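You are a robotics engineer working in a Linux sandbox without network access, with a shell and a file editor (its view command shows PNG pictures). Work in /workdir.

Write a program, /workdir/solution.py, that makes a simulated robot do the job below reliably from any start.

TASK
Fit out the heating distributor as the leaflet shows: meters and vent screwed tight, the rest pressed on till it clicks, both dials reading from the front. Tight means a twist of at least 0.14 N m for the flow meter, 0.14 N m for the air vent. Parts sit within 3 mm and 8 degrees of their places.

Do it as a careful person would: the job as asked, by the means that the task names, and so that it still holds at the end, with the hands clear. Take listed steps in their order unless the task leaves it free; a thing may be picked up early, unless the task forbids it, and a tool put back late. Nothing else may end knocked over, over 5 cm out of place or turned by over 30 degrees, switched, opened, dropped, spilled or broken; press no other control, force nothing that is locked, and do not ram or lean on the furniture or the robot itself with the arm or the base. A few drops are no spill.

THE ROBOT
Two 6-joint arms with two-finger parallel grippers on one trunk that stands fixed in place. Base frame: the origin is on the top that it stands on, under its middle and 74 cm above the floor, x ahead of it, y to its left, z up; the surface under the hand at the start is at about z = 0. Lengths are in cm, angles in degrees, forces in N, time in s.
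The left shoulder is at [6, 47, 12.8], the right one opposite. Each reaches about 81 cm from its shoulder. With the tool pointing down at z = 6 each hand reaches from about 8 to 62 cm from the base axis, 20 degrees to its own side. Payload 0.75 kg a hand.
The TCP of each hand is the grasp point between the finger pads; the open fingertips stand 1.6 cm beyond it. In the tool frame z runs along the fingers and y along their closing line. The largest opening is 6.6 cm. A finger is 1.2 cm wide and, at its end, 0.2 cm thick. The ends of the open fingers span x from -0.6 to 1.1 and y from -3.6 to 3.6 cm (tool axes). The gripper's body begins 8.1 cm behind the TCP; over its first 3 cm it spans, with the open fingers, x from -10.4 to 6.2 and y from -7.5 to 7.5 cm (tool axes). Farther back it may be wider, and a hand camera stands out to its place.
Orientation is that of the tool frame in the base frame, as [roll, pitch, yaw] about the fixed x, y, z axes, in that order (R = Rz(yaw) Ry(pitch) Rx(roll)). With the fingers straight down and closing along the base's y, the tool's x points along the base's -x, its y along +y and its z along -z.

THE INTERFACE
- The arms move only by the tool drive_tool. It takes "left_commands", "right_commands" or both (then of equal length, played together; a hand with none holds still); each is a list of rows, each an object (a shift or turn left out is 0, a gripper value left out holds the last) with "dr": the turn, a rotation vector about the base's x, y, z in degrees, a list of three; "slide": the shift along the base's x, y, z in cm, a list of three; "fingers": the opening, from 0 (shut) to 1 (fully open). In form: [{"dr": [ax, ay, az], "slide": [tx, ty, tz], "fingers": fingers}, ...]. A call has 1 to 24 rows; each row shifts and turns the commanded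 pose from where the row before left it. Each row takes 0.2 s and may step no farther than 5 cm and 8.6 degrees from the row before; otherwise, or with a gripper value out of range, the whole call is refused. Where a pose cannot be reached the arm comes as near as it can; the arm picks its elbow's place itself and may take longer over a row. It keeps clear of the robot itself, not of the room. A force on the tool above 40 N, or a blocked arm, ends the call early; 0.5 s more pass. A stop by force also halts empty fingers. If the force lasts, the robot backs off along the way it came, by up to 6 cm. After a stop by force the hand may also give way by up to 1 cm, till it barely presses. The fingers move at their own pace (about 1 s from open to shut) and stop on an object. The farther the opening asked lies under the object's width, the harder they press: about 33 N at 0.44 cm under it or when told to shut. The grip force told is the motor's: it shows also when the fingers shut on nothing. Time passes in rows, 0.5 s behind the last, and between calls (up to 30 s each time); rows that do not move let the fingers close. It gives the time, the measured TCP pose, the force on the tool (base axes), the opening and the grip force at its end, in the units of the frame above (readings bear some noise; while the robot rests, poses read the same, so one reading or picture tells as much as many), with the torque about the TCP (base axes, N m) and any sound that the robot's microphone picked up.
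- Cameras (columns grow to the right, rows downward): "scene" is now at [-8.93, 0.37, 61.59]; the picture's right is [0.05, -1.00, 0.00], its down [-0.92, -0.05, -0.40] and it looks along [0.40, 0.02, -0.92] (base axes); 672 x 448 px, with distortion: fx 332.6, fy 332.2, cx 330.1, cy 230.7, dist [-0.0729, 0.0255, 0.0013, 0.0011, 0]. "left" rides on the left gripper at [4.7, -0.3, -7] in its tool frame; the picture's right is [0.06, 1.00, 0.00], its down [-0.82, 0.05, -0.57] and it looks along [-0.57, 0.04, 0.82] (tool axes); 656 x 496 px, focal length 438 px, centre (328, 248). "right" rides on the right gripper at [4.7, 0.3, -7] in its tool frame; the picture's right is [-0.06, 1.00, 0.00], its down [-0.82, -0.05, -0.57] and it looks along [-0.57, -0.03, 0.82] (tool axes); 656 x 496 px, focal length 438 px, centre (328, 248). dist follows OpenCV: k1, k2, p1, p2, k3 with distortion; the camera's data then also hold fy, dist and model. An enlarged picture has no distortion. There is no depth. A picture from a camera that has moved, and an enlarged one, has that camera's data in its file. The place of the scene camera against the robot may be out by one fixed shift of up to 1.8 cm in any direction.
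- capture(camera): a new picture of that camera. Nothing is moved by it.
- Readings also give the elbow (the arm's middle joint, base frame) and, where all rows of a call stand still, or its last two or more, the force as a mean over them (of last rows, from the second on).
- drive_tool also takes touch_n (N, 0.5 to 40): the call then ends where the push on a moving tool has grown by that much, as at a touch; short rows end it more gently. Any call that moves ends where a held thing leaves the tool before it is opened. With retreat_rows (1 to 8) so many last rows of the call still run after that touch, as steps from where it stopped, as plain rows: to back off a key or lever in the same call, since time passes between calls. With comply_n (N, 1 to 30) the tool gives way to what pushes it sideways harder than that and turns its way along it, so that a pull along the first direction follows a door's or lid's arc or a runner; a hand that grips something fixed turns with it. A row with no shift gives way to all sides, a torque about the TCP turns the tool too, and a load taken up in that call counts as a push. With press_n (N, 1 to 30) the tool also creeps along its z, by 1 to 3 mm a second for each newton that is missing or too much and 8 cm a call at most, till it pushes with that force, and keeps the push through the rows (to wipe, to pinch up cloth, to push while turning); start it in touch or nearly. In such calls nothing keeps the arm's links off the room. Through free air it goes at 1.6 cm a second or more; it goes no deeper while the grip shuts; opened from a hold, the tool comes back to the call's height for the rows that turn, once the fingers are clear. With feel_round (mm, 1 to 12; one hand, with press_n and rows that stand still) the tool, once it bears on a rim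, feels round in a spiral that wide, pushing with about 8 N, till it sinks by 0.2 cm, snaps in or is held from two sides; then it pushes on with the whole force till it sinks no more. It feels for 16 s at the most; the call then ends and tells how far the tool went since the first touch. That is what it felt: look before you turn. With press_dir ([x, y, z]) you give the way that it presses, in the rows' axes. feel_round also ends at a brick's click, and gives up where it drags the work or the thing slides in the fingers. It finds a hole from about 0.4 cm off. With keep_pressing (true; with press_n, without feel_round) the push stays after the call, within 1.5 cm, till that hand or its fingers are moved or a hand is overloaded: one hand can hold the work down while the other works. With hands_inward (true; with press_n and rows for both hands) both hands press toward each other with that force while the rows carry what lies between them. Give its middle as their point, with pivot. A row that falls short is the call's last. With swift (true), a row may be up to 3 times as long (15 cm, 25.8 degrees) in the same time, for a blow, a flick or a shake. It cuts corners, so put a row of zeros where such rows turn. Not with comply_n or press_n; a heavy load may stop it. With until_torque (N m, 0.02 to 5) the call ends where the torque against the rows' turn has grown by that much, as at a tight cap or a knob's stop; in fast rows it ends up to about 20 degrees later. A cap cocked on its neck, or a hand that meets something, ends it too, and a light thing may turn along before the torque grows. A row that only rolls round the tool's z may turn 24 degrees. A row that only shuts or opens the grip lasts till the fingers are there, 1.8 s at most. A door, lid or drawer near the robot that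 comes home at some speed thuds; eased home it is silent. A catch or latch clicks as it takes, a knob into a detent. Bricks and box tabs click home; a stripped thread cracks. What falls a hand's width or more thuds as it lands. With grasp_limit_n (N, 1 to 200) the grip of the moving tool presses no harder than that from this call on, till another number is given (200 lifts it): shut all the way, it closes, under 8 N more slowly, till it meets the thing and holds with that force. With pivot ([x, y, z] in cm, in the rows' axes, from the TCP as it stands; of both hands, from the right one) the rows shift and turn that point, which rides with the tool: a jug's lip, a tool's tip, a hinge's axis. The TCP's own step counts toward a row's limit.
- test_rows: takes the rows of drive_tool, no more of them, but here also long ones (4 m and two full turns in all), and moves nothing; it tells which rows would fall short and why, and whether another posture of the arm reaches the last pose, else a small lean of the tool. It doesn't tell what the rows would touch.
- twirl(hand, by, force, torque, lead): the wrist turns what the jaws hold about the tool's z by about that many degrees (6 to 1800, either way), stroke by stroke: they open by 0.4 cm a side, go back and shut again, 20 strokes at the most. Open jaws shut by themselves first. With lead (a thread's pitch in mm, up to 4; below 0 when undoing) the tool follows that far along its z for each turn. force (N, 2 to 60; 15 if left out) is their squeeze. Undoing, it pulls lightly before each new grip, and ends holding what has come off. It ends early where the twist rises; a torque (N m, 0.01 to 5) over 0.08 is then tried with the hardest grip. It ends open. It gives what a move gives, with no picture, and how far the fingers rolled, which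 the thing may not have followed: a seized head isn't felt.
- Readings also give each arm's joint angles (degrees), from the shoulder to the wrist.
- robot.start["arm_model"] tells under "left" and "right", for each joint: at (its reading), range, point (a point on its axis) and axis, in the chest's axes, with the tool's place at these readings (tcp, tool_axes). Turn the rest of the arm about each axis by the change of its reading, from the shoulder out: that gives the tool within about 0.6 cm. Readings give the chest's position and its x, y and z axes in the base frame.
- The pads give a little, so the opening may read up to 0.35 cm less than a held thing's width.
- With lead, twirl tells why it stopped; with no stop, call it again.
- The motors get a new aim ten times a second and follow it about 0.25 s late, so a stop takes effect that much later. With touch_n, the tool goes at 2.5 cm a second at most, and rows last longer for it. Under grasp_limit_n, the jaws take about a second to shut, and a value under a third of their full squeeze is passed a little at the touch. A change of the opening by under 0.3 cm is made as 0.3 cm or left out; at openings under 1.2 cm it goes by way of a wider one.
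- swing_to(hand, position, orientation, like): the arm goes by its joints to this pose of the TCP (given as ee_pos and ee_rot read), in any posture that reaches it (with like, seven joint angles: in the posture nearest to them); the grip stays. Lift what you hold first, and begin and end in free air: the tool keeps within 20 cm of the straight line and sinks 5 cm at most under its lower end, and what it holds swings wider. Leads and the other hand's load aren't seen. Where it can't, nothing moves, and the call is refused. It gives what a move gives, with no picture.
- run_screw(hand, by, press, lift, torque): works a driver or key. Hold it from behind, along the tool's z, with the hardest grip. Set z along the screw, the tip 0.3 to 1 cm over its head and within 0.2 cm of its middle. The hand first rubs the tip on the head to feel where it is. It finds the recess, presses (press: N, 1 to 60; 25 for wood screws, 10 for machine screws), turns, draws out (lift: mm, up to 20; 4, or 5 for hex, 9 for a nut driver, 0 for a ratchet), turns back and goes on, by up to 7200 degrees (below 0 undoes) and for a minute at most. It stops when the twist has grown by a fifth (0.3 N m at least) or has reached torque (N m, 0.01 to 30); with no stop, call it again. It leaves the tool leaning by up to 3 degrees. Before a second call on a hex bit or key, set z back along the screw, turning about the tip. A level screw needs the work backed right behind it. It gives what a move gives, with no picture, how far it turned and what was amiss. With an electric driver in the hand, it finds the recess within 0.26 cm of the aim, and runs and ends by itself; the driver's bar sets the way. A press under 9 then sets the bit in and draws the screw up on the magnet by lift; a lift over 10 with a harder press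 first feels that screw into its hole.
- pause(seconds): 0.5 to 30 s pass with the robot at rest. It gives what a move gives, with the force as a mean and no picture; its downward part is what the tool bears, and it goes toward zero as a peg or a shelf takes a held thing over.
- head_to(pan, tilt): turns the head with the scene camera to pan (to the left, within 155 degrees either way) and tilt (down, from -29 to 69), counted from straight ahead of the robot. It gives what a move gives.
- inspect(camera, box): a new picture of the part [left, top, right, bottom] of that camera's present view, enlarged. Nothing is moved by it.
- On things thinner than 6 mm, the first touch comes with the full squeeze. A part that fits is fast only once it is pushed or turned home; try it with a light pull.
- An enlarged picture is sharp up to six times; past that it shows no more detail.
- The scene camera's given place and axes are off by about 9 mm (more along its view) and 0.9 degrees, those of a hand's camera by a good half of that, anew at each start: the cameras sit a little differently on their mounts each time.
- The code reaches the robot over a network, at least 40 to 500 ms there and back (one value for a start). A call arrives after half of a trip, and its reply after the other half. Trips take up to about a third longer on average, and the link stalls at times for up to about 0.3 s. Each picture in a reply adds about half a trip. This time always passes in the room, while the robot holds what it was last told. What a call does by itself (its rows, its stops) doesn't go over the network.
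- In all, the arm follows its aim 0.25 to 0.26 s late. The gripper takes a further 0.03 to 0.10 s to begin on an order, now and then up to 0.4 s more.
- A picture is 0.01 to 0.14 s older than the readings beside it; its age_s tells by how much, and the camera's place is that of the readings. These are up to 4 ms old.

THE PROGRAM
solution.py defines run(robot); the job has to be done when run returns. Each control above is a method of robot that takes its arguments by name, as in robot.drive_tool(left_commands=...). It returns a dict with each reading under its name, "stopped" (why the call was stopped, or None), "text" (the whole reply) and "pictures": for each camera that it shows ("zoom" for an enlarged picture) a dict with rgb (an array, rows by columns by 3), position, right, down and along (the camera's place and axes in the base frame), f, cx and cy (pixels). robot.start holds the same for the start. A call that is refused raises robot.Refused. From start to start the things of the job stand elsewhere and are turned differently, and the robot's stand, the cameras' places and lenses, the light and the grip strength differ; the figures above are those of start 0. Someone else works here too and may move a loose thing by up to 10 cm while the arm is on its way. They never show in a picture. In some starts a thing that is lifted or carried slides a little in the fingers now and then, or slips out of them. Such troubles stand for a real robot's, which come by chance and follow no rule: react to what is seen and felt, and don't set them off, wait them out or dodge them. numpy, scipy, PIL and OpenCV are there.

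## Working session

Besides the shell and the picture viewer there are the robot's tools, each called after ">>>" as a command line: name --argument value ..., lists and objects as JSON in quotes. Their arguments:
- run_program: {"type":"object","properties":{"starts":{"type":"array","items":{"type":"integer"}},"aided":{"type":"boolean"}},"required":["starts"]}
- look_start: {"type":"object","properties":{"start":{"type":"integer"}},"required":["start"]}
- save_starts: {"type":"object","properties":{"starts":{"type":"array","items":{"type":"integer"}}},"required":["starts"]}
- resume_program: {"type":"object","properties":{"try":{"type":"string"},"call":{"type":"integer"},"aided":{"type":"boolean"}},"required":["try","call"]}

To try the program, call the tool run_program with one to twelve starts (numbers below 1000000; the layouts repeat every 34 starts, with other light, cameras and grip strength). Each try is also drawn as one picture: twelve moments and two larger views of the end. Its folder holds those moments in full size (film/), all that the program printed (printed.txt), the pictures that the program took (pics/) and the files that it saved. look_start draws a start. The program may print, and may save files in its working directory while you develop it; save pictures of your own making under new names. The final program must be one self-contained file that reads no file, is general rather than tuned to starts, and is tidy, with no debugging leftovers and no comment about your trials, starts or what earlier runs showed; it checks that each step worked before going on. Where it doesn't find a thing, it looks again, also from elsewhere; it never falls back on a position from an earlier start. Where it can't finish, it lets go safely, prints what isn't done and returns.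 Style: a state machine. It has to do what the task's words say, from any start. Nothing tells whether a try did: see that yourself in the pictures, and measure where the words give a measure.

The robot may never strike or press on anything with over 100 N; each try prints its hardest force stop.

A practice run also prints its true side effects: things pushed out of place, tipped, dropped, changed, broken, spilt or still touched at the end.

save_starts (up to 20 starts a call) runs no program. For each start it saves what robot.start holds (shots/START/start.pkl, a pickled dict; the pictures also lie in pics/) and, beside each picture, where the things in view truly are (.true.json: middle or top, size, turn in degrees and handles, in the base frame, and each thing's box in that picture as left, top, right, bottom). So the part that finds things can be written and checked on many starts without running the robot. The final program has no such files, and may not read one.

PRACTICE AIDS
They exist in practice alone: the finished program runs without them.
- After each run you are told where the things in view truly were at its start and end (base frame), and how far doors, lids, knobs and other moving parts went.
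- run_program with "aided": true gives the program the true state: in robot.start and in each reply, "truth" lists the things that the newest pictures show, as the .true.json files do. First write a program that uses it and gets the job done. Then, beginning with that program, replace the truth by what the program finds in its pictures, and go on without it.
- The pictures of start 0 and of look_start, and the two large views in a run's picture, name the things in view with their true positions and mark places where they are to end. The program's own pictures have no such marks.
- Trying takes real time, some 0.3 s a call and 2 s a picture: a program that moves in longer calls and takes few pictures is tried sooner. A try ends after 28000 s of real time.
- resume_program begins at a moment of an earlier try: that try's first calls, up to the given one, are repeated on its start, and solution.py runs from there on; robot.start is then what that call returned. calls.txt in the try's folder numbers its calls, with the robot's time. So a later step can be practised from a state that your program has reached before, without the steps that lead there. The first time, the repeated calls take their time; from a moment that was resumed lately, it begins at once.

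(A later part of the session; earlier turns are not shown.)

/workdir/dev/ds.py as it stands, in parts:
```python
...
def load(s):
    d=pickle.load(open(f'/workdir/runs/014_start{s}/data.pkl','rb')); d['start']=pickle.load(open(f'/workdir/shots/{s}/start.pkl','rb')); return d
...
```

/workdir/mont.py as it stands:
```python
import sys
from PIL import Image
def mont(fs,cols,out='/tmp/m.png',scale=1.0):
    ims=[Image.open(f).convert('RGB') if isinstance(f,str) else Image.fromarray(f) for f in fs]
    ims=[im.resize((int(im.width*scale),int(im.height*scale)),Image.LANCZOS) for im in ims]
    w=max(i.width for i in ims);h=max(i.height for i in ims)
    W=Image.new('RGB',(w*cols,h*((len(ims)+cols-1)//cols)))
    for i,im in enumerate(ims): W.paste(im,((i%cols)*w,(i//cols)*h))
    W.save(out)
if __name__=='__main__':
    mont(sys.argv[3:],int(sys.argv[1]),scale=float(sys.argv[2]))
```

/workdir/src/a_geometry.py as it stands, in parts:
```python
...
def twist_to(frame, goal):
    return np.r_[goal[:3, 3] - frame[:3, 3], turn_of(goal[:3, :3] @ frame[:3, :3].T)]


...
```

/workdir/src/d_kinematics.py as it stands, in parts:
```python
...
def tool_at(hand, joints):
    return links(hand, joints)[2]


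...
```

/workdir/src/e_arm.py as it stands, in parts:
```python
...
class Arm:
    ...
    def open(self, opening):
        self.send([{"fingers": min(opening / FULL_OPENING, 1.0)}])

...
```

```bash
cd /workdir && cat dev/lib.py | head -40; cat > /tmp/lag.py <<'E'
import sys; sys.path.insert(0,'/workdir/dev')
from lib import *
import pickle
np.set_printoptions(precision=2, suppress=True, linewidth=200)
for s in (0,2,3,6):
    L=pickle.load(open(f'/workdir/runs/015_start{s}/lags.pkl','rb'))
    g=np.array([l[1] for l in L]); r=np.array([l[2] for l in L]); p=np.array([l[3] for l in L])
    e=r-g; mv=np.abs(g-p).max(1)
    for name,m in (('big',mv>10),('mid',(mv<=10)&(mv>2)),('small',mv<=2)):
        pe=np.array([twist_to(tool_at(l[0],l[1]),tool_at(l[0],l[2])) for l,k in zip(L,m) if k])
        print(s,name,m.sum(),'mean',e[m].mean(0),'sd',e[m].std(0),'| pos rms',np.sqrt((pe[:,:3]**2).mean(0)), 'max',np.abs(pe[:,:3]).max(0))
E
export OMP_NUM_THREADS=1; python3 /tmp/lag.py
```

```text
import sys,glob,pickle,time,json
sys.path.insert(0,'/workdir')
for _f in sorted(glob.glob('/workdir/src/*.py')): exec(compile(open(_f).read(),_f,'exec'))
from mont import mont
np.set_printoptions(precision=2,suppress=True,linewidth=170)
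def draw(v,solid,T,others=(),img=None,scale=1,col=(0,255,0)):
    P,_=v.open_edges(solid,T,others); uv=v.pixels(place(T,P))
    if img is None: img=cv2.resize(v.rgb,None,fx=scale,fy=scale,interpolation=cv2.INTER_CUBIC)
    for u in (uv+0.5)*scale-0.5: cv2.circle(img,(int(u[0]*16),int(u[1]*16)),12,col,-1,cv2.LINE_AA,4)
    return img
def oldview(cal,pic):
    if pic['cam']=='scene': told=camera_pose(pic); return View(pic,cal.camera('scene',told)),told
    h=pic['hand']; q=joints_for(h,pose(pic['tp'],pic['tR']))
    return View(pic,cal.camera(h,q),finger_bodies(tool_at(h,q+cal.offsets(h)),pic['w'])),q
def bundle(make,p,free,items,widths,reg=1.0):
    """items: [view,pose,prior,expected,others]"""
    for sg in widths:
        S=make(p); Ss=[make({**p,k:p[k]+1e-7}) for k in free]
        A=np.eye(len(free))*reg; b=np.zeros(len(free)); scs=[]
        for it in items:
            v,T,prior,T0,oth=it; f=v.refine(S,T0,prior,oth,T,(sg,sg)); T=it[1]=f.pose; scs.append(f.support)
            if f.count<20: continue
            eye=place(inverse(T),v.eye); P,D=S.edges(eye); ok=v.shows(place(T,P),oth)&(S.depth(eye,unit(P-eye))>length(P-eye)-0.25)
            uv,nn,J=v.outline(T,P[ok],D[ok]); off,w=v.steps_across(uv,nn,int(2.5*sg+2))
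            e=w*np.exp(-0.5*(off/sg)**2); tot=e.sum(1); tgt=(e*off).sum(1)/(tot+1e-9); W=tot/(tot+0.3)/6/sg**2; K=[]
            for s2 in Ss:
                P2=s2.edges(eye)[0]
                K.append(((v.pixels(place(T,P2[ok]))-uv)*nn).sum(1)/1e-7 if len(P2)==len(P) else np.zeros(ok.sum()))
            K=np.clip(np.array(K).T,-500,500); H=(J.T*W)@J+prior; C=(K.T*W)@J
            A+=(K.T*W)@K-C@np.linalg.solve(H,C.T); b+=(K.T*W)@tgt-C@np.linalg.solve(H,(J.T*W)@tgt-prior@twist_to(T0,T))
        for k,x in zip(free,np.linalg.solve(A,b)): p[k]+=1.2*x
    return np.mean(scs)
0 big 35 mean [ 0.19  0.19  0.22 -0.44 -0.05  0.52] sd [0.71 0.87 0.57 1.37 0.47 1.87] | pos rms [0.19 0.18 0.26] max [0.43 0.48 0.65]
0 mid 22 mean [ 0.09  0.06  0.08 -0.28  0.02  0.39] sd [0.3  0.35 0.35 0.68 0.31 0.91] | pos rms [0.11 0.08 0.14] max [0.27 0.15 0.42]
0 small 27 mean [ 0.   -0.03  0.11 -0.08 -0.09  0.02] sd [0.1  0.2  0.27 0.3  0.26 0.25] | pos rms [0.07 0.07 0.13] max [0.21 0.17 0.3 ]
2 big 239 mean [ 0.09  0.12 -0.11 -0.13  0.11  0.06] sd [0.26 0.59 0.76 0.61 0.56 0.48] | pos rms [0.19 0.14 0.36] max [0.57 0.5  1.72]
2 mid 169 mean [ 0.01  0.05 -0.01 -0.01 -0.04 -0.01] sd [0.16 0.39 0.61 0.47 0.46 0.36] | pos rms [0.12 0.1  0.38] max [0.47 0.42 2.74]
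2 small 267 mean [ 0.04  0.01  0.03 -0.05 -0.04 -0.02] sd [0.13 0.24 0.41 0.31 0.29 0.28] | pos rms [0.09 0.08 0.23] max [0.4  0.4  1.38]
3 big 67 mean [-0.01  0.07  0.02  0.03 -0.05  0.06] sd [0.19 0.49 0.53 0.27 0.36 0.27] | pos rms [0.13 0.11 0.34] max [0.36 0.29 1.3 ]
3 mid 30 mean [-0.08  0.01 -0.03  0.06  0.04 -0.13] sd [0.08 0.36 0.51 0.26 0.48 0.27] | pos rms [0.08 0.1  0.22] max [0.21 0.28 0.6 ]
3 small 71 mean [-0.08 -0.01  0.01  0.1  -0.04 -0.11] sd [0.08 0.19 0.36 0.15 0.27 0.2 ] | pos rms [0.07 0.06 0.16] max [0.17 0.22 0.5 ]
6 big 28 mean [ 0.02  0.    0.11 -0.04 -0.08 -0.06] sd [0.21 0.49 0.46 0.19 0.25 0.21] | pos rms [0.16 0.13 0.2 ] max [0.51 0.31 0.58]
6 mid 18 mean [ 0.05 -0.03 -0.01 -0.03  0.04 -0.04] sd [0.1  0.31 0.47 0.16 0.38 0.26] | pos rms [0.07 0.08 0.19] max [0.14 0.19 0.44]
6 small 20 mean [ 0.05  0.04  0.01 -0.04 -0.01 -0.02] sd [0.09 0.21 0.24 0.14 0.19 0.21] | pos rms [0.07 0.05 0.13] max [0.15 0.13 0.27]
```

```bash
cd /workdir && head -c 600 runs/015_start2/calls.txt; ls runs/015_start2 | grep -v "^v" ; cat dev/fric.py | head -50; W=170 ./L 15 2 870 1140 | grep -v "^CHOOSE\|^CARRY\|spot\|hold\|settle\|APPR\|shut\|PICK" | head -90
```

```text
1 2.8 s drive_tool
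2 4.4 s drive_tool
3 5.5 s head_to
4 5.5 s capture
5 5.6 s inspect
6 5.7 s inspect
7 5.7 s inspect
8 5.8 s inspect
9 5.9 s inspect
10 6.0 s inspect
11 14.9 s drive_tool
12 15.1 s capture
13 17.6 s drive_tool
14 17.6 s capture
15 21.3 s drive_tool
16 21.4 s capture
17 24.5 s drive_tool
18 24.6 s capture
19 26.6 s drive_tool
20 30.0 s drive_tool
21 30.0 s capture
22 32.8 s drive_tool
23 32.8 s capture
24 36.2 s drive_tool
25 36.2 s capture
26 39.1 s drive_tool
27 39.2 s capture
28 44.7 s drive_tool
29 47.5 s drive_tool
30 47.5 s capture
31 49.0 s drive_tool
32 49.1 s capture
3calls.txt
film
film.png
lags.pkl
log.txt
pics
printed.txt
solution.py
import sys,os; sys.path[:0]=['/workdir/dev','/workdir']
os.chdir('/tmp')
from base import *
os.chdir('/workdir')
def jac(h,q):
    p,R=fk(h,q); J=[]
    for e in np.eye(6)*1e-3:
        p2,R2=fk(h,q+e); J.append(np.r_[(p2-p)/100,np.radians(rotvec(R2@R.T))]/np.radians(1e-3))
    return np.array(J).T
def moments(h,q):
    R0=rz(q[0]); e=SH[h]+R0@ry(q[1]+OFF)@[0,0,L1]; R2=R0@ry(q[1]+q[2]-90); w=e+R2@[L2,0,0]; R3=R2@rx(q[3]); R4=R3@ry(q[4]); g=w+R4@[9,0,0]
    ms=[((SH[h]+e)/2*0.6+0.4*e,0.8),((e+w)/2,0.75),(g,0.7)]
    def m(o,ax,L): return sum(np.cross(c-o,[0,0,-k*0.0981])@ax for c,k in L)
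    return np.array([0,m(SH[h],R0[:,1],ms),m(e,R0[:,1],ms[1:]),m(w,R2[:,0],ms[2:]),m(w,R3[:,1],ms[2:]),0])
rows={}
for s in (0,1):
    H=pickle.load(open(f'runs/008_start{s}/data.pkl','rb'))
    for h in H:
        from scipy.optimize import least_squares
        Q=np.array([ik(h,x['p'],x['R']) for x in H[h]]); MV=np.diff(Q,axis=0); G=np.array([moments(h,q) for q in Q[1:]])
        def lag(z): return np.array([ik(h,x['cp']+z[:3],x['cR']@rot(z[3:6])) for x in H[h]])[1:]-Q[1:]
        def res(z):
            l=lag(z); sg=np.sign(MV); m=sg*z[6:12]; m[:,1:3]+=sg[:,1:3]*G[:,1:3]*z[12:14]+G[:,1:3]*z[14:16]
            return np.r_[((l-m)*(abs(MV)>0.3)).ravel()/0.1,z[13]*10]
        z=least_squares(res,np.zeros(16),loss='soft_l1').x; print(s,h,'off',z[:6],'half',z[6:12],'load',z[12:14].round(3),'bias',z[14:16].round(3))
        for x in H[h]: x['cp']=x['cp']+z[:3]; x['cR']=x['cR']@rot(z[3:6])
        L=[]; ql=None
        for x in H[h]:
            q=ik(h,x['p'],x['R']); qc=ik(h,x['cp'],x['cR'])
            if q is None or qc is None: continue
            if ql is not None: L.append(np.r_[qc-q,q-ql,jac(h,q).T@np.r_[x['F'],x['T']],moments(h,q),q])
            ql=q
        rows[s,h]=np.array(L)
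from PIL import Image,ImageDraw
W=Image.new('RGB',(6*280,3*260),'white'); dr=ImageDraw.Draw(W)
cols=['red','blue','green','orange']
for j in range(6):
    for r,(a,b,ra,rb,nm) in enumerate([(6+j,j,2.5,[1,3,3,2,3,2][j],'lag vs move'),(j,12+j,[1,3,3,2,3,2][j],[3,6,6,1,1,0.5][j],'tau vs lag'),(18+j,j,[1,10,6,1,1,1][j],[1,3,3,2,3,2][j],'lag vs grav')]):
        ox,oy=j*280+140,r*260+130
        dr.line([ox-130,oy,ox+130,oy],'gray'); dr.line([ox,oy-120,ox,oy+120],'gray'); dr.text((ox-130,oy-125),f'j{j} {nm} x{ra} y{rb}','black')
        for c,(k,L) in zip(cols,rows.items()):
            for v in L:
                if r==2 and abs(v[6+j])<0.15: continue
                x=ox+np.clip(v[a]/ra,-1,1)*130; y=oy-np.clip(v[b]/rb,-1,1)*120; dr.ellipse([x-1,y-1,x+1,y+1],c)
W.save('/tmp/m.png')
pickle.dump(rows,open('dev/fric.pkl','wb'))
 D 0.71 392 [-0.07 0.01 -0.15 0.07 0. 0.19]
PERCH #872 t1212 cpu57 ('adaptor ring', 2) left sb0.0 at [27.73 -8.2 12.04] tilt 0 cost 0.9 left slant 10 open 4.3
 rise rel [-0.02 0.04 0.97] [-0.32 -0.33] F [12.9, -31.3, 4.7] T [0.38, 0.07, 0.0] w 2.96/33
 rise rel [0. 0.02 0.81] [-0.22 -0.29] F [12.1, -31.9, 4.2] T [0.31, 0.21, -0.02] w 2.96/33
PRESS #882 t1221 cpu57 ('adaptor ring', 2) left sb0.0
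 push -6.0 rel [0. 0.02 0.13] [-0.22 0.01] F [0.2, 0.3, 9.4] T [-0.17, -0.19, 0.04] w 2.96/33
 push -11.0 rel [0.01 0.02 0.12] [-0.25 0.11] F [8.6, -20.8, 21.3] T [0.3, 0.22, -0.04] w 2.96/33
 push -16.0 rel [0. 0.02 0.11] [-0.25 0.11] F [7.6, -17.5, 21.2] T [-0.15, -0.01, -0.05] w 2.96/33
 #886 drive_tool heard: snap|stopped in row 1 (left hand) at 40 N 
MISHAP #886 press stopped in row 1 (left hand) at 40 N 
RECOVER #886 t1224 cpu57 ('adaptor ring', 2) left sb1.0
 #889 drive_tool heard: pop|stopped in row 3 (left hand) at 40 N 
MISHAP #889 carry stopped in row 3 (left hand) at 40 N 
RECOVER #889 t1226 cpu57 ('adaptor ring', 2) left sb2.0
 D 0.70 364 [-0.13 0.12 0.01 -0.03 -0.02 -0.78]
PUT_AWAY #891 t1227 cpu58 ('adaptor ring', 2) left sb2.0
MISHAP #891 put_away no place to set the adaptor ring down
RECOVER #891 t1227 cpu58 ('adaptor ring', 2) left sb4.0
PERCH #895 t1230 cpu58 ('adaptor ring', 2) left sb4.0 at [27.6 -7.92 10.39] tilt 1 cost 0.9 left slant 12 open 4.3
 rise rel [0. 0.01 0.32] [0.06 -0.05] F [7.6, -19.6, 5.2] T [0.31, 0.14, -0.02] w 2.96/34
 rise rel [0. 0.01 0.32] [0.06 -0.05] F [7.6, -19.6, 5.2] T [0.31, 0.14, -0.02] w 2.96/34
PRESS #904 t1237 cpu58 ('adaptor ring', 2) left sb4.0
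 push -6.0 rel [0.02 0.02 0.13] [0.03 0.04] F [1.2, -4.4, 12.9] T [0.16, -0.03, 0.01] w 2.96/33
 #906 drive_tool heard: snap
 push -11.0 rel [0.04 0.05 0.03] [-0.09 0.1] F [8.9, -23.1, 20.0] T [0.18, 0.02, -0.02] w 2.96/33
 push -16.0 rel [0.04 0.05 0.02] [-0.12 0.2] F [8.6, -25.2, 26.6] T [0.31, -0.03, -0.02] w 2.96/33
 push 0.0 rel [0.04 0.03 0.05] [-0.09 0.1] F [1.1, -1.5, 1.9] T [0.16, -0.04, 0.0] w 2.96/33
PERCH #922 t1258 cpu59 ('adaptor ring', 1) left sb0.0 at [27.69 -2.4 12.46] tilt 0 cost 0.0 left slant 0 open 4.3
 rise rel [0.02 -0.01 0.8] [-0.1 0.06] F [8.1, -17.9, 4.1] T [0.39, 0.07, 0.0] w 3.04/33
 rise rel [0.02 -0.01 0.8] [-0.1 0.06] F [8.1, -17.9, 4.1] T [0.39, 0.07, 0.0] w 3.04/33
PRESS #931 t1265 cpu60 ('adaptor ring', 1) left sb0.0
 push -6.0 rel [0.03 0.08 0.18] [-0.16 -0.06] F [-6.9, 14.6, 10.7] T [-0.23, -0.23, 0.03] w 3.04/34
 #933 drive_tool heard: snap
 push -11.0 rel [0.01 0.04 0.07] [-0.1 0.07] F [7.0, -14.3, 24.6] T [0.45, 0.21, -0.03] w 3.04/33
 push -16.0 rel [0.02 0.04 -0.07] [-0.1 0.07] F [7.2, -12.5, 25.5] T [0.47, 0.06, -0.02] w 3.04/33
 push 0.0 rel [0.01 0.02 -0.09] [-0.1 0.06] F [4.0, -8.5, 4.7] T [0.34, 0.0, 0.01] w 3.02/33
PERCH #956 t1302 cpu61 ('adaptor ring', 0) left sb0.0 at [27.31 3.29 12.01] tilt 0 cost 0.0 left slant 1 open 4.3
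 rise rel [0.03 -0.02 0.82] [-0.08 0.07] F [2.2, -5.1, 6.3] T [0.37, 0.14, 0.04] w 3.02/33
 rise rel [0.03 -0.02 0.82] [-0.08 0.07] F [2.2, -5.1, 6.3] T [0.37, 0.14, 0.04] w 3.02/33
PRESS #963 t1308 cpu61 ('adaptor ring', 0) left sb0.0
 push -6.0 rel [0.03 -0.02 0.2] [-0.22 0.12] F [0.8, -3.4, 13.5] T [-0.06, -0.04, 0.0] w 3.02/33
 #965 drive_tool heard: snap
 push -11.0 rel [0.01 0.02 0.08] [-0.21 -0.11] F [7.5, -15.2, 21.8] T [0.46, 0.21, -0.04] w 3.02/33
 push -16.0 rel [0.01 0.02 0.06] [-0.21 -0.11] F [6.9, -12.8, 22.0] T [0.4, 0.2, -0.04] w 3.02/34
 push 0.0 rel [-0. 0.01 0.08] [-0.21 -0.1] F [-1.2, 1.6, -4.9] T [0.14, -0.32, 0.02] w 3.02/33
PERCH #984 t1336 cpu63 ('actuator head', 0) right sb0.0 at [27.59 2.94 13.53] tilt 1 cost 2.8 right slant 46 open 5.1
 rise rel [-0.03 -0.04 0.6] [0.14 0.] F [1.7, 2.8, 4.4] T [-0.2, 0.02, -0.27] w 3.90/33
 rise rel [-0.03 -0.04 0.6] [0.14 0.] F [1.7, 2.8, 4.4] T [-0.2, 0.02, -0.27] w 3.90/33
 push 0.0 rel [-0.1 -0.01 0.25] [0.36 -0.23] F [1.7, 4.4, -1.5] T [-0.19, 0.04, -0.22] w 3.90/33
PRESS #1005 t1355 cpu64 ('actuator head', 0) right sb0.0
 push -6.0 rel [-0.01 0.03 0.21] [0.07 -0.12] F [8.0, 19.9, 20.5] T [-0.27, 0.11, 0.01] w 3.90/32
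 push -11.0 rel [-0.02 0.03 0.21] [0.36 -0.21] F [3.1, 6.5, 18.5] T [-0.08, -0.03, -0.02] w 3.90/33
 push -16.0 rel [-0.01 0.03 0.05] [0.41 -0.01] F [4.8, 12.6, 22.2] T [0.03, -0.08, 0.02] w 3.93/33
 push -20.0 rel [0.03 0.01 -0.04] [0.32 0.01] F [5.3, 12.4, 25.5] T [-0.02, 0.14, -0.04] w 3.90/33
 push -24.0 rel [0.06 0.01 -0.09] [0.22 0.04] F [5.8, 14.1, 27.9] T [-0.27, 0.06, -0.02] w 3.90/33
 push -28.0 rel [0.17 -0.03 -0.55] [-0.24 0.28] F [6.1, 11.7, 28.3] T [-0.27, 0.15, -0.04] w 3.93/33
 push 0.0 rel [0.18 -0.11 -0.61] [-0.33 0.31] F [3.5, 10.6, 2.8] T [-0.24, 0.18, -0.01] w 3.87/32
PRESS #1024 t1371 cpu64 ('actuator head', 0) right sb1.0
 push -6.0 rel [0.04 -0.03 0.2] [-0.12 -0.07] F [-1.3, -3.9, 13.0] T [0.1, 0.09, 0.01] w 3.90/33
 push -11.0 rel [0.03 -0.02 0.2] [-0. 0.] F [7.8, 16.0, 26.6] T [-0.47, 0.17, -0.01] w 3.90/33
 push -16.0 rel [0.03 -0.01 0.19] [0. -0.] F [8.2, 16.2, 29.9] T [-0.43, 0.07, 0.0] w 3.90/33
 push -20.0 rel [0.07 -0.01 -0.13] [0.03 0.1] F [6.2, 13.4, 30.9] T [-0.34, 0.24, -0.03] w 3.93/33
 #1029 drive_tool stopped in row 1 (right hand) at 40 N 
MISHAP #1029 press stopped in row 1 (right hand) at 40 N 
RECOVER #1029 t1376 cpu64 ('actuator head', 0) right sb2.0
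PRESS #1038 t1384 cpu65 ('actuator head', 0) right sb2.0
 push -6.0 rel [0.06 -0.05 0.18] [-0.07 0.12] F [-7.4, -16.0, 7.6] T [0.29, -0.13, -0.01] w 3.90/33
 push -11.0 rel [0.06 -0.03 0.18] [0.03 0.1] F [0.5, -0.3, 19.7] T [-0.23, -0.08, -0.05] w 3.90/33
 push -16.0 rel [0.06 -0.03 0.17] [0.06 0.19] F [6.8, 14.5, 29.2] T [-0.36, 0.24, 0.04] w 3.90/34
 push -20.0 rel [0.07 -0.02 0.05] [0.06 0.19] F [5.4, 12.2, 30.0] T [-0.4, 0.07, -0.03] w 3.93/33
 #1043 drive_tool stopped in row 1 (right hand) at 40 N 
MISHAP #1043 press stopped in row 1 (right hand) at 40 N 
RECOVER #1043 t1388 cpu65 ('actuator head', 0) right sb3.0
PRESS #1055 t1400 cpu65 ('actuator head', 0) right sb3.0
 push -6.0 rel [0.04 0.06 0.36] [0.22 0.04] F [8.8, 20.5, 22.3] T [-0.49, 0.26, -0.02] w 3.87/33
 push -11.0 rel [0.03 0.07 0.35] [0.32 0.01] F [5.2, 9.7, 22.5] T [-0.37, 0.17, 0.02] w 3.87/33
 push -16.0 rel [0.04 0.07 0.35] [0.41 -0.01] F [2.3, 5.7, 25.7] T [-0.18, 0.01, 0.02] w 3.87/33
 push -20.0 rel [0.04 0.08 0.35] [0.41 -0.01] F [5.7, 10.8, 31.0] T [-0.26, -0.07, 0.01] w 3.87/33
 #1060 drive_tool stopped in row 1 (right hand) at 40 N 
MISHAP #1060 press stopped in row 1 (right hand) at 40 N 
RECOVER #1060 t1404 cpu65 ('actuator head', 0) right sb4.0
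PRESS #1070 t1413 cpu66 ('actuator head', 0) right sb4.0
 push -6.0 rel [0. 0.01 0.24] [-0.03 -0.1] F [6.8, 15.5, 20.8] T [-0.4, 0.09, -0.02] w 3.90/33
 push -11.0 rel [-0. -0.02 0.2] [0.07 -0.12] F [8.2, 17.6, 26.1] T [-0.48, 0.04, -0.04] w 3.90/33
 push -16.0 rel [-0. -0.02 0.2] [0.22 0.04] F [8.2, 19.8, 31.2] T [-0.41, 0.12, -0.01] w 3.90/33
 push -20.0 rel [-0. -0.02 0.19] [0.22 0.04] F [0.7, 2.7, 25.8] T [0.05, 0.04, 0.0] w 3.90/33
 push -24.0 rel [0.01 -0. 0.16] [0.22 0.04] F [5.5, 11.3, 32.2] T [-0.36, 0.05, -0.01] w 3.90/33
 push -28.0 rel [0.03 -0.01 -0.13] [0.06 0.19] F [4.5, 11.2, 32.6] T [-0.28, 0.24, -0.01] w 3.93/33
 push 0.0 rel [0.03 -0.07 0.23] [0.08 0.29] F [-7.7, -15.7, 0.5] T [-0.05, -0.08, -0.03] w 3.90/32
PRESS #1090 t1429 cpu67 ('actuator head', 0) right sb5.0
```

```bash
cd /workdir && for s in 0 6; do W=150 ./L 15 $s | grep -A16 "PERCH.*actuator" | grep -v "^CHOOSE\|^CARRY\|settle\|APPR\|shut\|PICK" | head -34; done; W=190 ./L 15 2 984 1005;  W=170 ./L 15 2 1090 1400 | grep "heard\|PERCH\|MISH\|seat " | head -50
```

```text
PERCH #99 t128 cpu15 ('actuator head', 0) right sb0.0 at [26.86 12.91 14.11] tilt 2 cost 3.9 right slant 60 open 5.1
 D 0.59 316 [0.06 -0.04 -0. -0.1 -0.13 -0.03]
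 hold #101 True sup 0.75 agr 0.62 shr 1.00 moved [0. -0. -0.02] turn 0.1 grip [0.18 -0.01 0.65] w 3.88 TRUE [-0.13 0.04 -0.13] tilt 1 yaw -160.0 z [9.
 rise rel [0.07 0.03 0.4] [-0.24 0.03] F [0.1, 5.1, 3.4] T [-0.17, 0.11, -0.27] w 3.88/33
 rise rel [0.07 0.03 0.4] [-0.24 0.03] F [0.1, 5.1, 3.4] T [-0.17, 0.11, -0.27] w 3.88/33
 push 0.0 rel [0.03 0.04 0.21] [-0.15 -0.27] F [0.6, -12.9, -2.0] T [0.1, -0.05, 0.12] w 3.88/32
 spot #112 True sup 0.68 agr 0.88 shr 1.00 moved [-0.04 0.01 -0.] 1 tilt 1 seat [0.01 0.02 0.21] TRUE [-0.01 0.14 -0.08] tilt 0 yaw -160.0 z [8.2, 13.
 D 0.80 1272 [0.12 0.09 -0.03 -0.18 0.06 0.35]
 spot #116 True sup 0.79 agr 0.92 shr 1.00 moved [0. 0. 0.01] 1 tilt 0 seat [0.01 -0.01 0.22] TRUE [-0.02 0.05 -0.04] tilt 0 yaw -160.0 z [8.2, 13.3]
 spot #118 True sup 0.78 agr 0.83 shr 1.00 moved [0.01 0. -0.02] 0 tilt 0 seat [0.01 -0.01 0.2] TRUE [-0.02 0.04 0.03] tilt 0 yaw -160.0 z [8.2, 13.3]
PRESS #121 t156 cpu17 ('actuator head', 0) left sb0.0
--
PERCH #143 t194 cpu18 ('actuator head', 3) right sb0.0 at [26.5 -3.84 13.96] tilt 2 cost 3.2 right slant 51 open 5.1
 hold #145 True sup 0.69 agr 0.73 shr 1.00 moved [0. 0. 0.01] turn 0.3 grip [0.22 -0.02 0.71] w 3.90 
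 rise rel [-0.03 0.01 0.57] [0.06 -0.2] F [-0.1, 3.3, 3.6] T [-0.27, -0.11, -0.15] w 3.90/33
 rise rel [-0.03 0.01 0.57] [0.06 -0.2] F [-0.1, 3.3, 3.6] T [-0.27, -0.11, -0.15] w 3.90/33
 push 0.0 rel [-0.01 -0.01 0.42] [-0.06 -0.23] F [-1.0, -12.7, -4.7] T [0.28, -0.05, 0.26] w 3.90/33
 spot #156 True sup 0.69 agr 0.94 shr 0.99 moved [-0.06 0.01 -0.13] 1 tilt 1 seat [0.01 -0.05 0.29] 
 spot #159 True sup 0.78 agr 0.93 shr 1.00 moved [0.04 -0.01 -0.03] 1 tilt 0 seat [0. -0.05 0.27] 
 spot #161 True sup 0.79 agr 0.86 shr 1.00 moved [0.01 0. -0.04] 0 tilt 0 seat [-0.01 -0.03 0.23] 
PRESS #166 t222 cpu19 ('actuator head', 3) left sb0.0
 push -6.0 rel [0.06 0.01 0.23] [-0.38 -0.14] F [7.9, -20.6, 22.1] T [0.37, 0.04, -0.03] w 3.90/32
 push 0.0 rel [0.07 0.02 0.24] [-0.47 -0.18] F [-3.3, 7.9, -4.2] T [-0.05, -0.19, -0.01] w 3.90/33
PERCH #86 t132 cpu14 ('actuator head', 0) right sb0.0 at [43.49 -12.35 14.34] tilt 0 cost 0.0 right slant 0 open 5.1
 D 0.74 292 [0.08 -0.04 0.17 -0.03 0.21 -0.11]
 hold #88 True sup 0.75 agr 0.96 shr 1.00 moved [-0. -0. 0.] turn 0.0 grip [0.31 -0.03 0.64] w 3.91 TRUE [0.08 -0.07 -0.17] tilt 0 yaw -85.0 z [9.0, 1
 rise rel [0.1 0.04 0.43] [0.06 -0.28] F [2.5, 1.5, 5.3] T [-0.35, 0.22, 0.03] w 3.91/30
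 rise rel [0.1 0.04 0.43] [0.06 -0.28] F [2.5, 1.5, 5.3] T [-0.35, 0.22, 0.03] w 3.91/30
PRESS #95 t141 cpu14 ('actuator head', 0) right sb0.0
 push -6.0 rel [0.05 0.07 0.13] [0.1 -0.14] F [5.6, 5.2, 18.1] T [-0.4, 0.35, -0.01] w 3.91/30
 push -11.0 rel [0.08 0.06 0.12] [-0.21 -0.21] F [7.5, 5.5, 19.4] T [-0.26, 0.17, -0.03] w 3.91/30
 #98 drive_tool heard: snap
 push -16.0 rel [0.08 0.1 0.] [-0.52 -0.26] F [11.3, 9.3, 26.6] T [-0.43, 0.3, 0.01] w 3.91/30
 push -20.0 rel [0.05 0.13 -0.25] [-0.56 -0.4] F [10.9, 6.8, 23.9] T [-0.32, 0.25, 0.08] w 3.97/30
 push 0.0 rel [0.04 0.14 -0.25] [-0.37 -0.53] F [-4.8, -5.2, -4.5] T [0.04, -0.09, -0.08] w 3.91/30
 D 0.77 476 [-0.09 0.01 -0.24 -0.01 -0.17 0.05]
 spot #103 True sup 0.70 agr 0.98 shr 1.00 moved [0.1 0.01 0.47] 1 tilt 0 seat [0.02 0.02 0.22] TRUE [0.06 -0.06 0.07] tilt 0 yaw -86.0 z [8.2, 13.3]
 hold #984 True sup 0.68 agr 0.59 shr 1.00 moved [-0. 0.01 0.01] turn 0.1 grip [0.19 -0. 0.68] w 3.90 TRUE [-0.03 0.11 0.07] tilt 1 yaw -136.0 z [11.0, 16.2]
PERCH #984 t1336 cpu63 ('actuator head', 0) right sb0.0 at [27.59 2.94 13.53] tilt 1 cost 2.8 right slant 46 open 5.1
 hold #986 True sup 0.68 agr 0.60 shr 1.00 moved [-0. -0. 0.01] turn 0.1 grip [0.19 -0. 0.69] w 3.90 TRUE [-0. 0.08 0.01] tilt 1 yaw -136.0 z [9.4, 14.6]
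 settle 5 [-0.03 -0.05 -0.07 -0.18 -0.08 -0.09]
 rise rel [-0.03 -0.04 0.6] [0.14 0.] F [1.7, 2.8, 4.4] T [-0.2, 0.02, -0.27] w 3.90/33
 rise rel [-0.03 -0.04 0.6] [0.14 0.] F [1.7, 2.8, 4.4] T [-0.2, 0.02, -0.27] w 3.90/33
 push 0.0 rel [-0.1 -0.01 0.25] [0.36 -0.23] F [1.7, 4.4, -1.5] T [-0.19, 0.04, -0.22] w 3.90/33
 spot #997 True sup 0.79 agr 0.81 shr 0.88 moved [-0.05 -0.05 -0.05] 1 tilt 0 seat [-0.02 -0.05 0.2] TRUE [0.04 0.1 0.03] tilt 0 yaw -136.0 z [8.2, 13.3]
CHOOSE #997 t1346 cpu63 ('actuator head', 0) right sb0.0
APPROACH #997 t1346 cpu63 ('actuator head', 0) right sb0.0 at [27.65 3.08 10.77] tilt 0 cost 0.3 right slant 0 open 5.1
 spot #999 True sup 0.80 agr 0.87 shr 1.00 moved [0.03 -0.04 0.01] 0 tilt 0 seat [0.01 -0.02 0.21] TRUE [0.01 0.14 0.03] tilt 0 yaw -136.0 z [8.2, 13.3]
PICK #999 t1350 cpu63 ('actuator head', 0) right sb0.0 at [27.6 3.1 10.77] tilt 0 cost 0.1 right slant 0 open 5.1
 spot #1001 True sup 0.77 agr 0.79 shr 1.00 moved [-0. 0.02 -0.04] 0 tilt 0 seat [-0. -0.03 0.17] TRUE [0.02 0.12 0.06] tilt 0 yaw -136.0 z [8.2, 13.3]
 settle 1 [-0.05 0.02 -0.01 0.08 -0.1 -0.01]
 shut #1005 tool moved [0.01 0.02 0.04 0.07 -0.12 -0.] F [-4.1, -9.4, 0.3] T [0.15, 0.0, 0.01] w 3.90/33
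PRESS #1005 t1355 cpu64 ('actuator head', 0) right sb0.0
 push -6.0 rel [-0.01 0.03 0.21] [0.07 -0.12] F [8.0, 19.9, 20.5] T [-0.27, 0.11, 0.01] w 3.90/32
 push -11.0 rel [-0.02 0.03 0.21] [0.36 -0.21] F [3.1, 6.5, 18.5] T [-0.08, -0.03, -0.02] w 3.90/33
 push -16.0 rel [-0.01 0.03 0.05] [0.41 -0.01] F [4.8, 12.6, 22.2] T [0.03, -0.08, 0.02] w 3.93/33
 push -20.0 rel [0.03 0.01 -0.04] [0.32 0.01] F [5.3, 12.4, 25.5] T [-0.02, 0.14, -0.04] w 3.90/33
 push -24.0 rel [0.06 0.01 -0.09] [0.22 0.04] F [5.8, 14.1, 27.9] T [-0.27, 0.06, -0.02] w 3.90/33
 push -28.0 rel [0.17 -0.03 -0.55] [-0.24 0.28] F [6.1, 11.7, 28.3] T [-0.27, 0.15, -0.04] w 3.93/33
 push 0.0 rel [0.18 -0.11 -0.61] [-0.33 0.31] F [3.5, 10.6, 2.8] T [-0.24, 0.18, -0.01] w 3.87/32
MISHAP #1095 press stopped in row 1 (right hand) at 40 N 
 spot #1099 True sup 0.79 agr 0.88 shr 1.00 moved [-0.04 -0.05 0.] 0 tilt 0 seat [0.06 0. 0.19] TRUE [-0.02 0.1 0.03] tilt 0 yaw -134.0 z [8.2, 13.3]
 spot #1101 True sup 0.79 agr 0.77 shr 1.00 moved [0.01 -0. -0.01] 0 tilt 0 seat [0.08 0.01 0.18] TRUE [-0.02 0.1 0.04] tilt 0 yaw -134.0 z [8.2, 13.3]
MISHAP #1110 press stopped in row 1 (right hand) at 40 N 
 spot #1114 True sup 0.80 agr 0.88 shr 1.00 moved [-0.03 -0.02 0.02] 0 tilt 0 seat [0.09 -0.02 0.21] TRUE [0. 0.12 0.02] tilt 0 yaw -134.0 z [8.2, 13.3]
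 spot #1116 True sup 0.77 agr 0.79 shr 1.00 moved [0.01 0. -0.02] 0 tilt 0 seat [0.09 -0.01 0.19] TRUE [0. 0.12 0.03] tilt 0 yaw -134.0 z [8.2, 13.3]
MISHAP #1128 press stopped in row 1 (right hand) at 40 N 
 spot #1132 True sup 0.79 agr 0.88 shr 1.00 moved [-0. -0. 0.02] 0 tilt 0 seat [0.09 -0.02 0.2] TRUE [0. 0.12 0.02] tilt 0 yaw -133.0 z [8.2, 13.3]
 spot #1134 True sup 0.77 agr 0.79 shr 1.00 moved [0.01 0. -0.02] 0 tilt 0 seat [0.09 -0.01 0.18] TRUE [-0.01 0.11 0.05] tilt 0 yaw -133.0 z [8.2, 13.3]
 spot #1147 True sup 0.80 agr 0.88 shr 1.00 moved [0.06 0.02 0.02] 0 tilt 0 seat [0.06 0.05 0.2] TRUE [0.03 0.19 0.03] tilt 0 yaw -133.0 z [8.2, 13.3]
PERCH #1159 t1496 cpu70 ('actuator head', 1) right sb0.0 at [27.83 -2.31 13.86] tilt 2 cost 3.5 right slant 55 open 5.1
 spot #1170 True sup 0.73 agr 0.86 shr 0.87 moved [-0.06 -0.06 -0.01] 0 tilt 1 seat [0. -0.03 0.22] 
 spot #1173 True sup 0.79 agr 0.96 shr 1.00 moved [0.05 0.02 0.06] 1 tilt 0 seat [-0.02 -0.01 0.28] 
 spot #1175 True sup 0.82 agr 0.91 shr 1.00 moved [0. 0.02 -0.04] 0 tilt 0 seat [-0.04 0. 0.24] 
 spot #1183 True sup 0.77 agr 0.95 shr 1.00 moved [-0.04 -0.03 0.03] 0 tilt 0 seat [-0. -0.05 0.27] 
PERCH #1196 t1548 cpu73 ('actuator head', 2) right sb0.0 at [27.85 -8.17 13.85] tilt 2 cost 3.2 right slant 50 open 5.1
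 spot #1210 True sup 0.74 agr 0.94 shr 1.00 moved [-0.06 -0.02 -0.04] 0 tilt 1 seat [-0.05 -0.04 0.26] TRUE [0.03 0.08 -0.02] tilt 0 yaw -152.0 z [8.2, 13.3]
 spot #1213 True sup 0.82 agr 0.92 shr 1.00 moved [0.06 -0.01 -0.03] 0 tilt 0 seat [-0.04 0.01 0.23] TRUE [-0.03 0.1 -0.01] tilt 0 yaw -152.0 z [8.2, 13.3]
 spot #1215 True sup 0.78 agr 0.84 shr 1.00 moved [-0.03 -0.01 -0.01] 0 tilt 0 seat [-0.03 -0.02 0.22] TRUE [-0.01 0.11 0.] tilt 0 yaw -152.0 z [8.2, 13.3]
 spot #1231 True sup 0.80 agr 0.93 shr 1.00 moved [0. -0.03 0.03] 0 tilt 0 seat [0. -0.01 0.24] TRUE [-0. 0.14 -0.02] tilt 0 yaw -152.0 z [8.2, 13.3]
 spot #1233 True sup 0.80 agr 0.93 shr 1.00 moved [0. 0.01 -0.02] 0 tilt 0 seat [-0.01 -0.02 0.22] TRUE [-0.01 0.13 0.] tilt 0 yaw -152.0 z [8.2, 13.3]
 spot #1235 True sup 0.76 agr 0.85 shr 1.00 moved [-0.02 -0.01 -0.] 0 tilt 0 seat [-0. -0.04 0.22] TRUE [0.01 0.13 -0.01] tilt 0 yaw -152.0 z [8.2, 13.3]
 spot #1251 True sup 0.80 agr 0.93 shr 1.00 moved [-0.01 -0.04 0.03] 0 tilt 0 seat [0.04 -0.04 0.24] TRUE [0.02 0.17 -0.01] tilt 0 yaw -152.0 z [8.2, 13.3]
 spot #1253 True sup 0.79 agr 0.92 shr 1.00 moved [0. 0. -0.01] 0 tilt 0 seat [0.03 -0.04 0.24] TRUE [0.02 0.16 0.] tilt 0 yaw -152.0 z [8.2, 13.3]
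 spot #1255 True sup 0.76 agr 0.85 shr 1.00 moved [-0.02 0.02 -0.02] 0 tilt 0 seat [0.02 -0.06 0.22] TRUE [0.03 0.15 0.02] tilt 0 yaw -152.0 z [8.2, 13.3]
 spot #1268 True sup 0.81 agr 0.92 shr 1.00 moved [0.05 -0.05 0.04] 0 tilt 0 seat [0.07 -0.01 0.26] TRUE [-0.01 0.1 -0.01] tilt 0 yaw -151.0 z [8.2, 13.3]
 spot #1270 True sup 0.79 agr 0.92 shr 1.00 moved [-0.01 0.02 -0.01] 0 tilt 0 seat [0.05 -0.01 0.24] TRUE [-0.01 0.09 -0.02] tilt 0 yaw -151.0 z [8.2, 13.3]
 spot #1272 True sup 0.77 agr 0.86 shr 1.00 moved [-0.01 -0.01 -0.01] 0 tilt 0 seat [0.06 -0.03 0.23] TRUE [-0. 0.1 0.] tilt 0 yaw -151.0 z [8.2, 13.3]
 spot #1288 True sup 0.80 agr 0.93 shr 1.00 moved [-0.01 0.01 0.02] 0 tilt 0 seat [0.05 -0.04 0.25] TRUE [0.02 0.08 -0.02] tilt 0 yaw -151.0 z [8.2, 13.3]
 spot #1290 True sup 0.78 agr 0.93 shr 1.00 moved [-0. 0.01 -0.02] 0 tilt 0 seat [0.04 -0.04 0.23] TRUE [0.02 0.08 -0.01] tilt 0 yaw -151.0 z [8.2, 13.3]
 spot #1292 True sup 0.77 agr 0.85 shr 1.00 moved [-0.02 0. -0.01] 0 tilt 0 seat [0.04 -0.06 0.22] TRUE [0.04 0.08 -0.] tilt 0 yaw -151.0 z [8.2, 13.3]
 spot #1308 True sup 0.82 agr 0.92 shr 1.00 moved [0.05 -0.01 0.03] 0 tilt 0 seat [0.05 -0.02 0.25] TRUE [-0. 0.08 -0.] tilt 0 yaw -151.0 z [8.2, 13.3]
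 spot #1310 True sup 0.79 agr 0.93 shr 1.00 moved [-0. 0.01 -0.02] 0 tilt 0 seat [0.03 -0.02 0.24] TRUE [-0.01 0.07 -0.02] tilt 0 yaw -151.0 z [8.2, 13.3]
 spot #1312 True sup 0.78 agr 0.86 shr 1.00 moved [-0.01 -0.02 -0.01] 0 tilt 0 seat [0.05 -0.03 0.22] TRUE [-0. 0.07 0.03] tilt 0 yaw -151.0 z [8.2, 13.3]
 spot #1328 True sup 0.81 agr 0.93 shr 1.00 moved [-0.02 0.06 0.02] 0 tilt 0 seat [-0.01 -0.05 0.24] TRUE [0.03 0.12 0.01] tilt 0 yaw -152.0 z [8.2, 13.3]
 spot #1330 True sup 0.79 agr 0.93 shr 1.00 moved [0.01 -0. 0.01] 0 tilt 0 seat [-0.01 -0.05 0.25] TRUE [0.02 0.13 -0.04] tilt 0 yaw -152.0 z [8.2, 13.3]
 spot #1332 True sup 0.78 agr 0.86 shr 1.00 moved [-0.02 -0.02 -0.03] 0 tilt 0 seat [0.01 -0.06 0.22] TRUE [0.03 0.15 -0.01] tilt 0 yaw -152.0 z [8.2, 13.3]
 spot #1348 True sup 0.81 agr 0.92 shr 1.00 moved [0.1 -0.03 0.02] 0 tilt 0 seat [0.04 0.04 0.24] TRUE [0.04 0.08 -0.01] tilt 0 yaw -152.0 z [8.2, 13.3]
 spot #1350 True sup 0.79 agr 0.93 shr 1.00 moved [-0.01 -0.01 0.01] 0 tilt 0 seat [0.05 0.03 0.25] TRUE [0.05 0.08 -0.01] tilt 0 yaw -152.0 z [8.2, 13.3]
 spot #1352 True sup 0.78 agr 0.86 shr 1.00 moved [-0. -0.01 -0.01] 0 tilt 0 seat [0.06 0.03 0.24] TRUE [0.05 0.1 -0.01] tilt 0 yaw -152.0 z [8.2, 13.3]
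 spot #1365 True sup 0.80 agr 0.92 shr 1.00 moved [-0.01 0.01 0.01] 0 tilt 0 seat [0.05 0.02 0.24] TRUE [-0.04 0.08 0.03] tilt 0 yaw -151.0 z [8.2, 13.3]
 spot #1367 True sup 0.80 agr 0.93 shr 1.00 moved [-0.01 -0.01 0.] 0 tilt 0 seat [0.06 0.01 0.24] TRUE [-0.03 0.09 -0.02] tilt 0 yaw -151.0 z [8.2, 13.3]
 spot #1369 True sup 0.77 agr 0.87 shr 1.00 moved [-0.01 0.01 -0.03] 0 tilt 0 seat [0.05 0. 0.22] TRUE [-0.03 0.09 -0.] tilt 0 yaw -151.0 z [8.2, 13.3]
 spot #1382 True sup 0.80 agr 0.93 shr 1.00 moved [-0.03 0.01 0.04] 0 tilt 0 seat [0.05 -0.03 0.25] TRUE [0. 0.08 -0.] tilt 0 yaw -151.0 z [8.2, 13.3]
PERCH #1394 t1723 cpu82 ('actuator head', 3) right sb0.0 at [27.28 -13.36 14.12] tilt 1 cost 5.1 right slant 71 open 5.1
```

```bash
cd /workdir && W=165 ./L 15 2 1425 1560 | grep -v "^CHOOSE\|^CARRY\|settle\|APPR\|shut" | head -60; echo; W=165 ./L 15 3 420 470 | head -24
```

```text
 spot #1425 True sup 0.96 agr 0.98 shr 1.00 moved [-0.21 0.23 0.31] 0 tilt 0 
PICK #1425 t1757 cpu83 ('red dial', 0) right sb0.0 at [48.52 -48.11 1.97] tilt 0 cost 4.2 right slant 20 open 5.1
 spot #1427 True sup 0.95 agr 0.97 shr 1.00 moved [0.01 -0.04 0.02] 0 tilt 0 
 hold #1434 True sup 0.91 agr 0.95 shr 1.00 moved [-0.01 -0.01 -0.02] turn 0.8 grip [0.16 -0.02 0.88] w 3.82 
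 hold #1437 True sup 0.85 agr 0.91 shr 1.00 moved [-0.02 -0. -0.] turn 0.4 grip [0.15 -0.02 0.88] w 3.82 
PERCH #1437 t1773 cpu83 ('red dial', 0) right sb0.0 at [35.02 8.47 12.29] tilt 1 cost 3.7 right slant 20 open 4.9
 hold #1439 True sup 0.85 agr 0.92 shr 1.00 moved [-0. -0. -0.] turn 0.3 grip [0.14 -0.02 0.88] w 3.82 
 rise rel [0.02 0.09 1.86] [0.41 -0.46] F [14.1, 32.1, 5.8] T [-0.25, 0.22, -0.05] w 3.82/33
 rise rel [0.01 -0.01 1.6] [0.05 -0.24] F [13.7, 31.3, 4.6] T [-0.34, 0.23, -0.08] w 3.82/33
 push 0.0 rel [0. 0. 1.59] [0.69 -0.88] F [-0.2, 3.3, 0.6] T [0.3, 0.01, 0.06] w 3.82/33
 spot #1451 True sup 0.95 agr 0.96 shr 1.00 moved [-0.03 0.05 -0.08] 2 tilt 2 seat [0.02 -0.03 1.51] 
TURN #1451 t1786 cpu84 ('red dial', 0) right sb0.0
FACE #1453 t1794 cpu84 ('red dial', 0) left sb0.0
 spot #1455 True sup 0.88 agr 0.97 shr 1.00 moved [0.04 -0. 0.08] 0 tilt 2 seat [0.01 -0. 1.59] 
 misturn 57.98585290329413
 sweep -29>29 turned 0 off [0.01 0.08 0.08] F [-5.6, 9.5, -0.4] T [-0.12, 0.01, -0.01] w 3.82/33
 misturn 0.26685624159500776
PRESS #1462 t1806 cpu84 ('red dial', 0) left sb0.0
 #1463 drive_tool heard: snap
 push -6.0 rel [0.05 0.04 0.11] [-0.19 -0.39] F [6.9, -6.6, 12.2] T [0.32, 0.05, 0.02] w 3.82/32
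 push -11.0 rel [0.05 0.04 0.06] [-0.19 -0.39] F [0.8, -2.1, 19.1] T [0.17, -0.04, -0.01] w 3.82/33
 push 0.0 rel [0.05 0.03 0.09] [-0.19 -0.39] F [5.1, -6.5, 2.2] T [0.36, 0.25, 0.0] w 3.82/33
 spot #1468 False sup 0.52 agr 0.79 shr 1.00 moved [0. 0. 0.] 0 tilt 2 seat [0.01 -0. 1.59] 
 spot #1471 True sup 0.93 agr 0.97 shr 1.00 moved [-0.18 0.11 0.29] 0 tilt 0 
PICK #1471 t1817 cpu85 ('blue dial', 0) right sb0.0 at [45.98 -34.97 3.16] tilt 0 cost 3.3 right slant 10 open 5.1
 spot #1473 True sup 0.91 agr 0.94 shr 1.00 moved [-0. 0. 0.01] 0 tilt 0 
 hold #1481 True sup 0.81 agr 0.92 shr 1.00 moved [-0.01 -0.01 0.06] turn 0.5 grip [0.17 -0.02 0.94] w 3.85 
 hold #1484 True sup 0.82 agr 0.77 shr 1.00 moved [-0.01 -0. 0.01] turn 0.2 grip [0.16 -0.02 0.95] w 3.85 
PERCH #1484 t1831 cpu85 ('blue dial', 0) right sb0.0 at [27.74 8.61 12.96] tilt 1 cost 3.3 right slant 10 open 5.1
 hold #1486 True sup 0.82 agr 0.78 shr 1.00 moved [0. 0. 0.] turn 0.0 grip [0.16 -0.02 0.95] w 3.85 
 rise rel [0.02 0.02 1.78] [0.03 -0.06] F [12.7, 32.9, 6.3] T [-0.29, 0.12, -0.01] w 3.85/33
 rise rel [0.06 0. 1.83] [0.22 -0.11] F [2.4, 5.3, -2.1] T [-0.12, 0.15, 0.0] w 3.85/33
 hold #1495 True sup 0.82 agr 0.77 shr 1.00 moved [0. 0. -0.] turn 0.1 grip [0.16 -0.02 0.95] w 3.85 
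 rise rel [-0.07 0.02 1.61] [0.01 0.04] F [13.5, 33.2, 4.9] T [-0.36, 0.08, -0.02] w 3.85/33
 rise rel [-0.07 0.02 1.61] [0.01 0.04] F [13.5, 33.2, 4.9] T [-0.36, 0.08, -0.02] w 3.85/33
 push 0.0 rel [-0.07 -0. 1.34] [0.86 -0.29] F [0.8, 5.0, 1.6] T [0.02, -0.04, 0.0] w 3.85/33
 spot #1506 True sup 0.89 agr 0.93 shr 1.00 moved [0.02 -0.24 0.12] 7 tilt 8 seat [-0.04 0.01 1.47] 
TURN #1506 t1850 cpu85 ('blue dial', 0) right sb0.0
FACE #1507 t1856 cpu85 ('blue dial', 0) left sb0.0
 spot #1509 True sup 0.87 agr 0.96 shr 1.00 moved [0.01 -0.09 0.08] 0 tilt 8 seat [0.04 0.02 1.55] 
 misturn 88.01570553966201
 sweep -44>44 turned 0 off [-0.01 0.05 0.12] F [-0.2, -0.6, -0.6] T [0.16, 0.04, -0.06] w 3.85/33
 misturn None
 spot #1521 False sup 0.39 agr 0.55 shr 1.00 moved [0. 0. 0.] 0 tilt 8 seat [0.04 0.02 1.55] 
LOST #1521 t1872 cpu86 ('blue dial', 0) left sb0.0
 survey scene [0, 0, 0, 0, 0, 0, 1] missing [0, 0, 1, 0, 0, 0, 0]
 survey scene [0, 0, 0, 0, 0, 0, 1] missing [0, 0, 1, 0, 0, 0, 0]
MISHAP #1538 choose no way to take hold of a blue dial
RECOVER #1538 t1881 cpu89 ('blue dial', 0) left sb1.7
 survey scene [0, 0, 0, 0, 0, 0, 1] missing [0, 0, 1, 0, 0, 0, 0]
MISHAP #1546 choose no way to take hold of a blue dial
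RECOVER #1546 t1884 cpu91 ('blue dial', 0) left sb2.7
 survey scene [0, 0, 0, 0, 0, 0, 1] missing [0, 0, 1, 0, 0, 0, 0]
MISHAP #1554 choose no way to take hold of a blue dial
RECOVER #1554 t1887 cpu92 ('blue dial', 0) left sb3.7
 survey scene [0, 0, 0, 0, 0, 0, 1] missing [0, 0, 1, 0, 0, 0, 0]

 hold #420 True sup 0.72 agr 0.94 shr 1.00 moved [-0. 0.01 0.01] turn 0.2 grip [0.43 0.03 0.96] w 3.16 TRUE [-0.06 0.24 -0.09] tilt 24 yaw -78.0 z [37.4, 40.5]
CARRY #420 t819 cpu24 ('lock collar', 3) left sb10.0
PUT_AWAY #420 t819 cpu24 ('lock collar', 3) left sb10.0
MISHAP #420 put_away no place to set the lock collar down
RECOVER #420 t819 cpu24 ('lock collar', 3) left sb12.0
 hold #422 True sup 0.73 agr 0.97 shr 1.00 moved [-0. 0. 0.] turn 0.1 grip [0.43 0.03 0.96] w 3.16 TRUE [-0. 0.19 -0.11] tilt 38 yaw -82.0 z [43.4, 47.2]
CARRY #422 t821 cpu24 ('lock collar', 3) left sb12.0
PUT_AWAY #422 t821 cpu24 ('lock collar', 3) left sb12.0
MISHAP #422 put_away no place to set the lock collar down
FINISH #422 t821 cpu24 ('lock collar', 3) left sb14.0
END #423 t826 cpu24 mem268 [0.39 -0.38 0.04 -1.44 0.05 0.9 0.26 0.51 -0.58 -1.13 1.1 -2.37 -0.61 0.11 -0.04 -0.14 -0.24 0.18 -0.58 -0.07 0.13 -0.22 0.68 -0.01 -0.05 
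 -0.01 0.19 31.38 -5.39 -90.23 32.43 -6.13 -0.]
```

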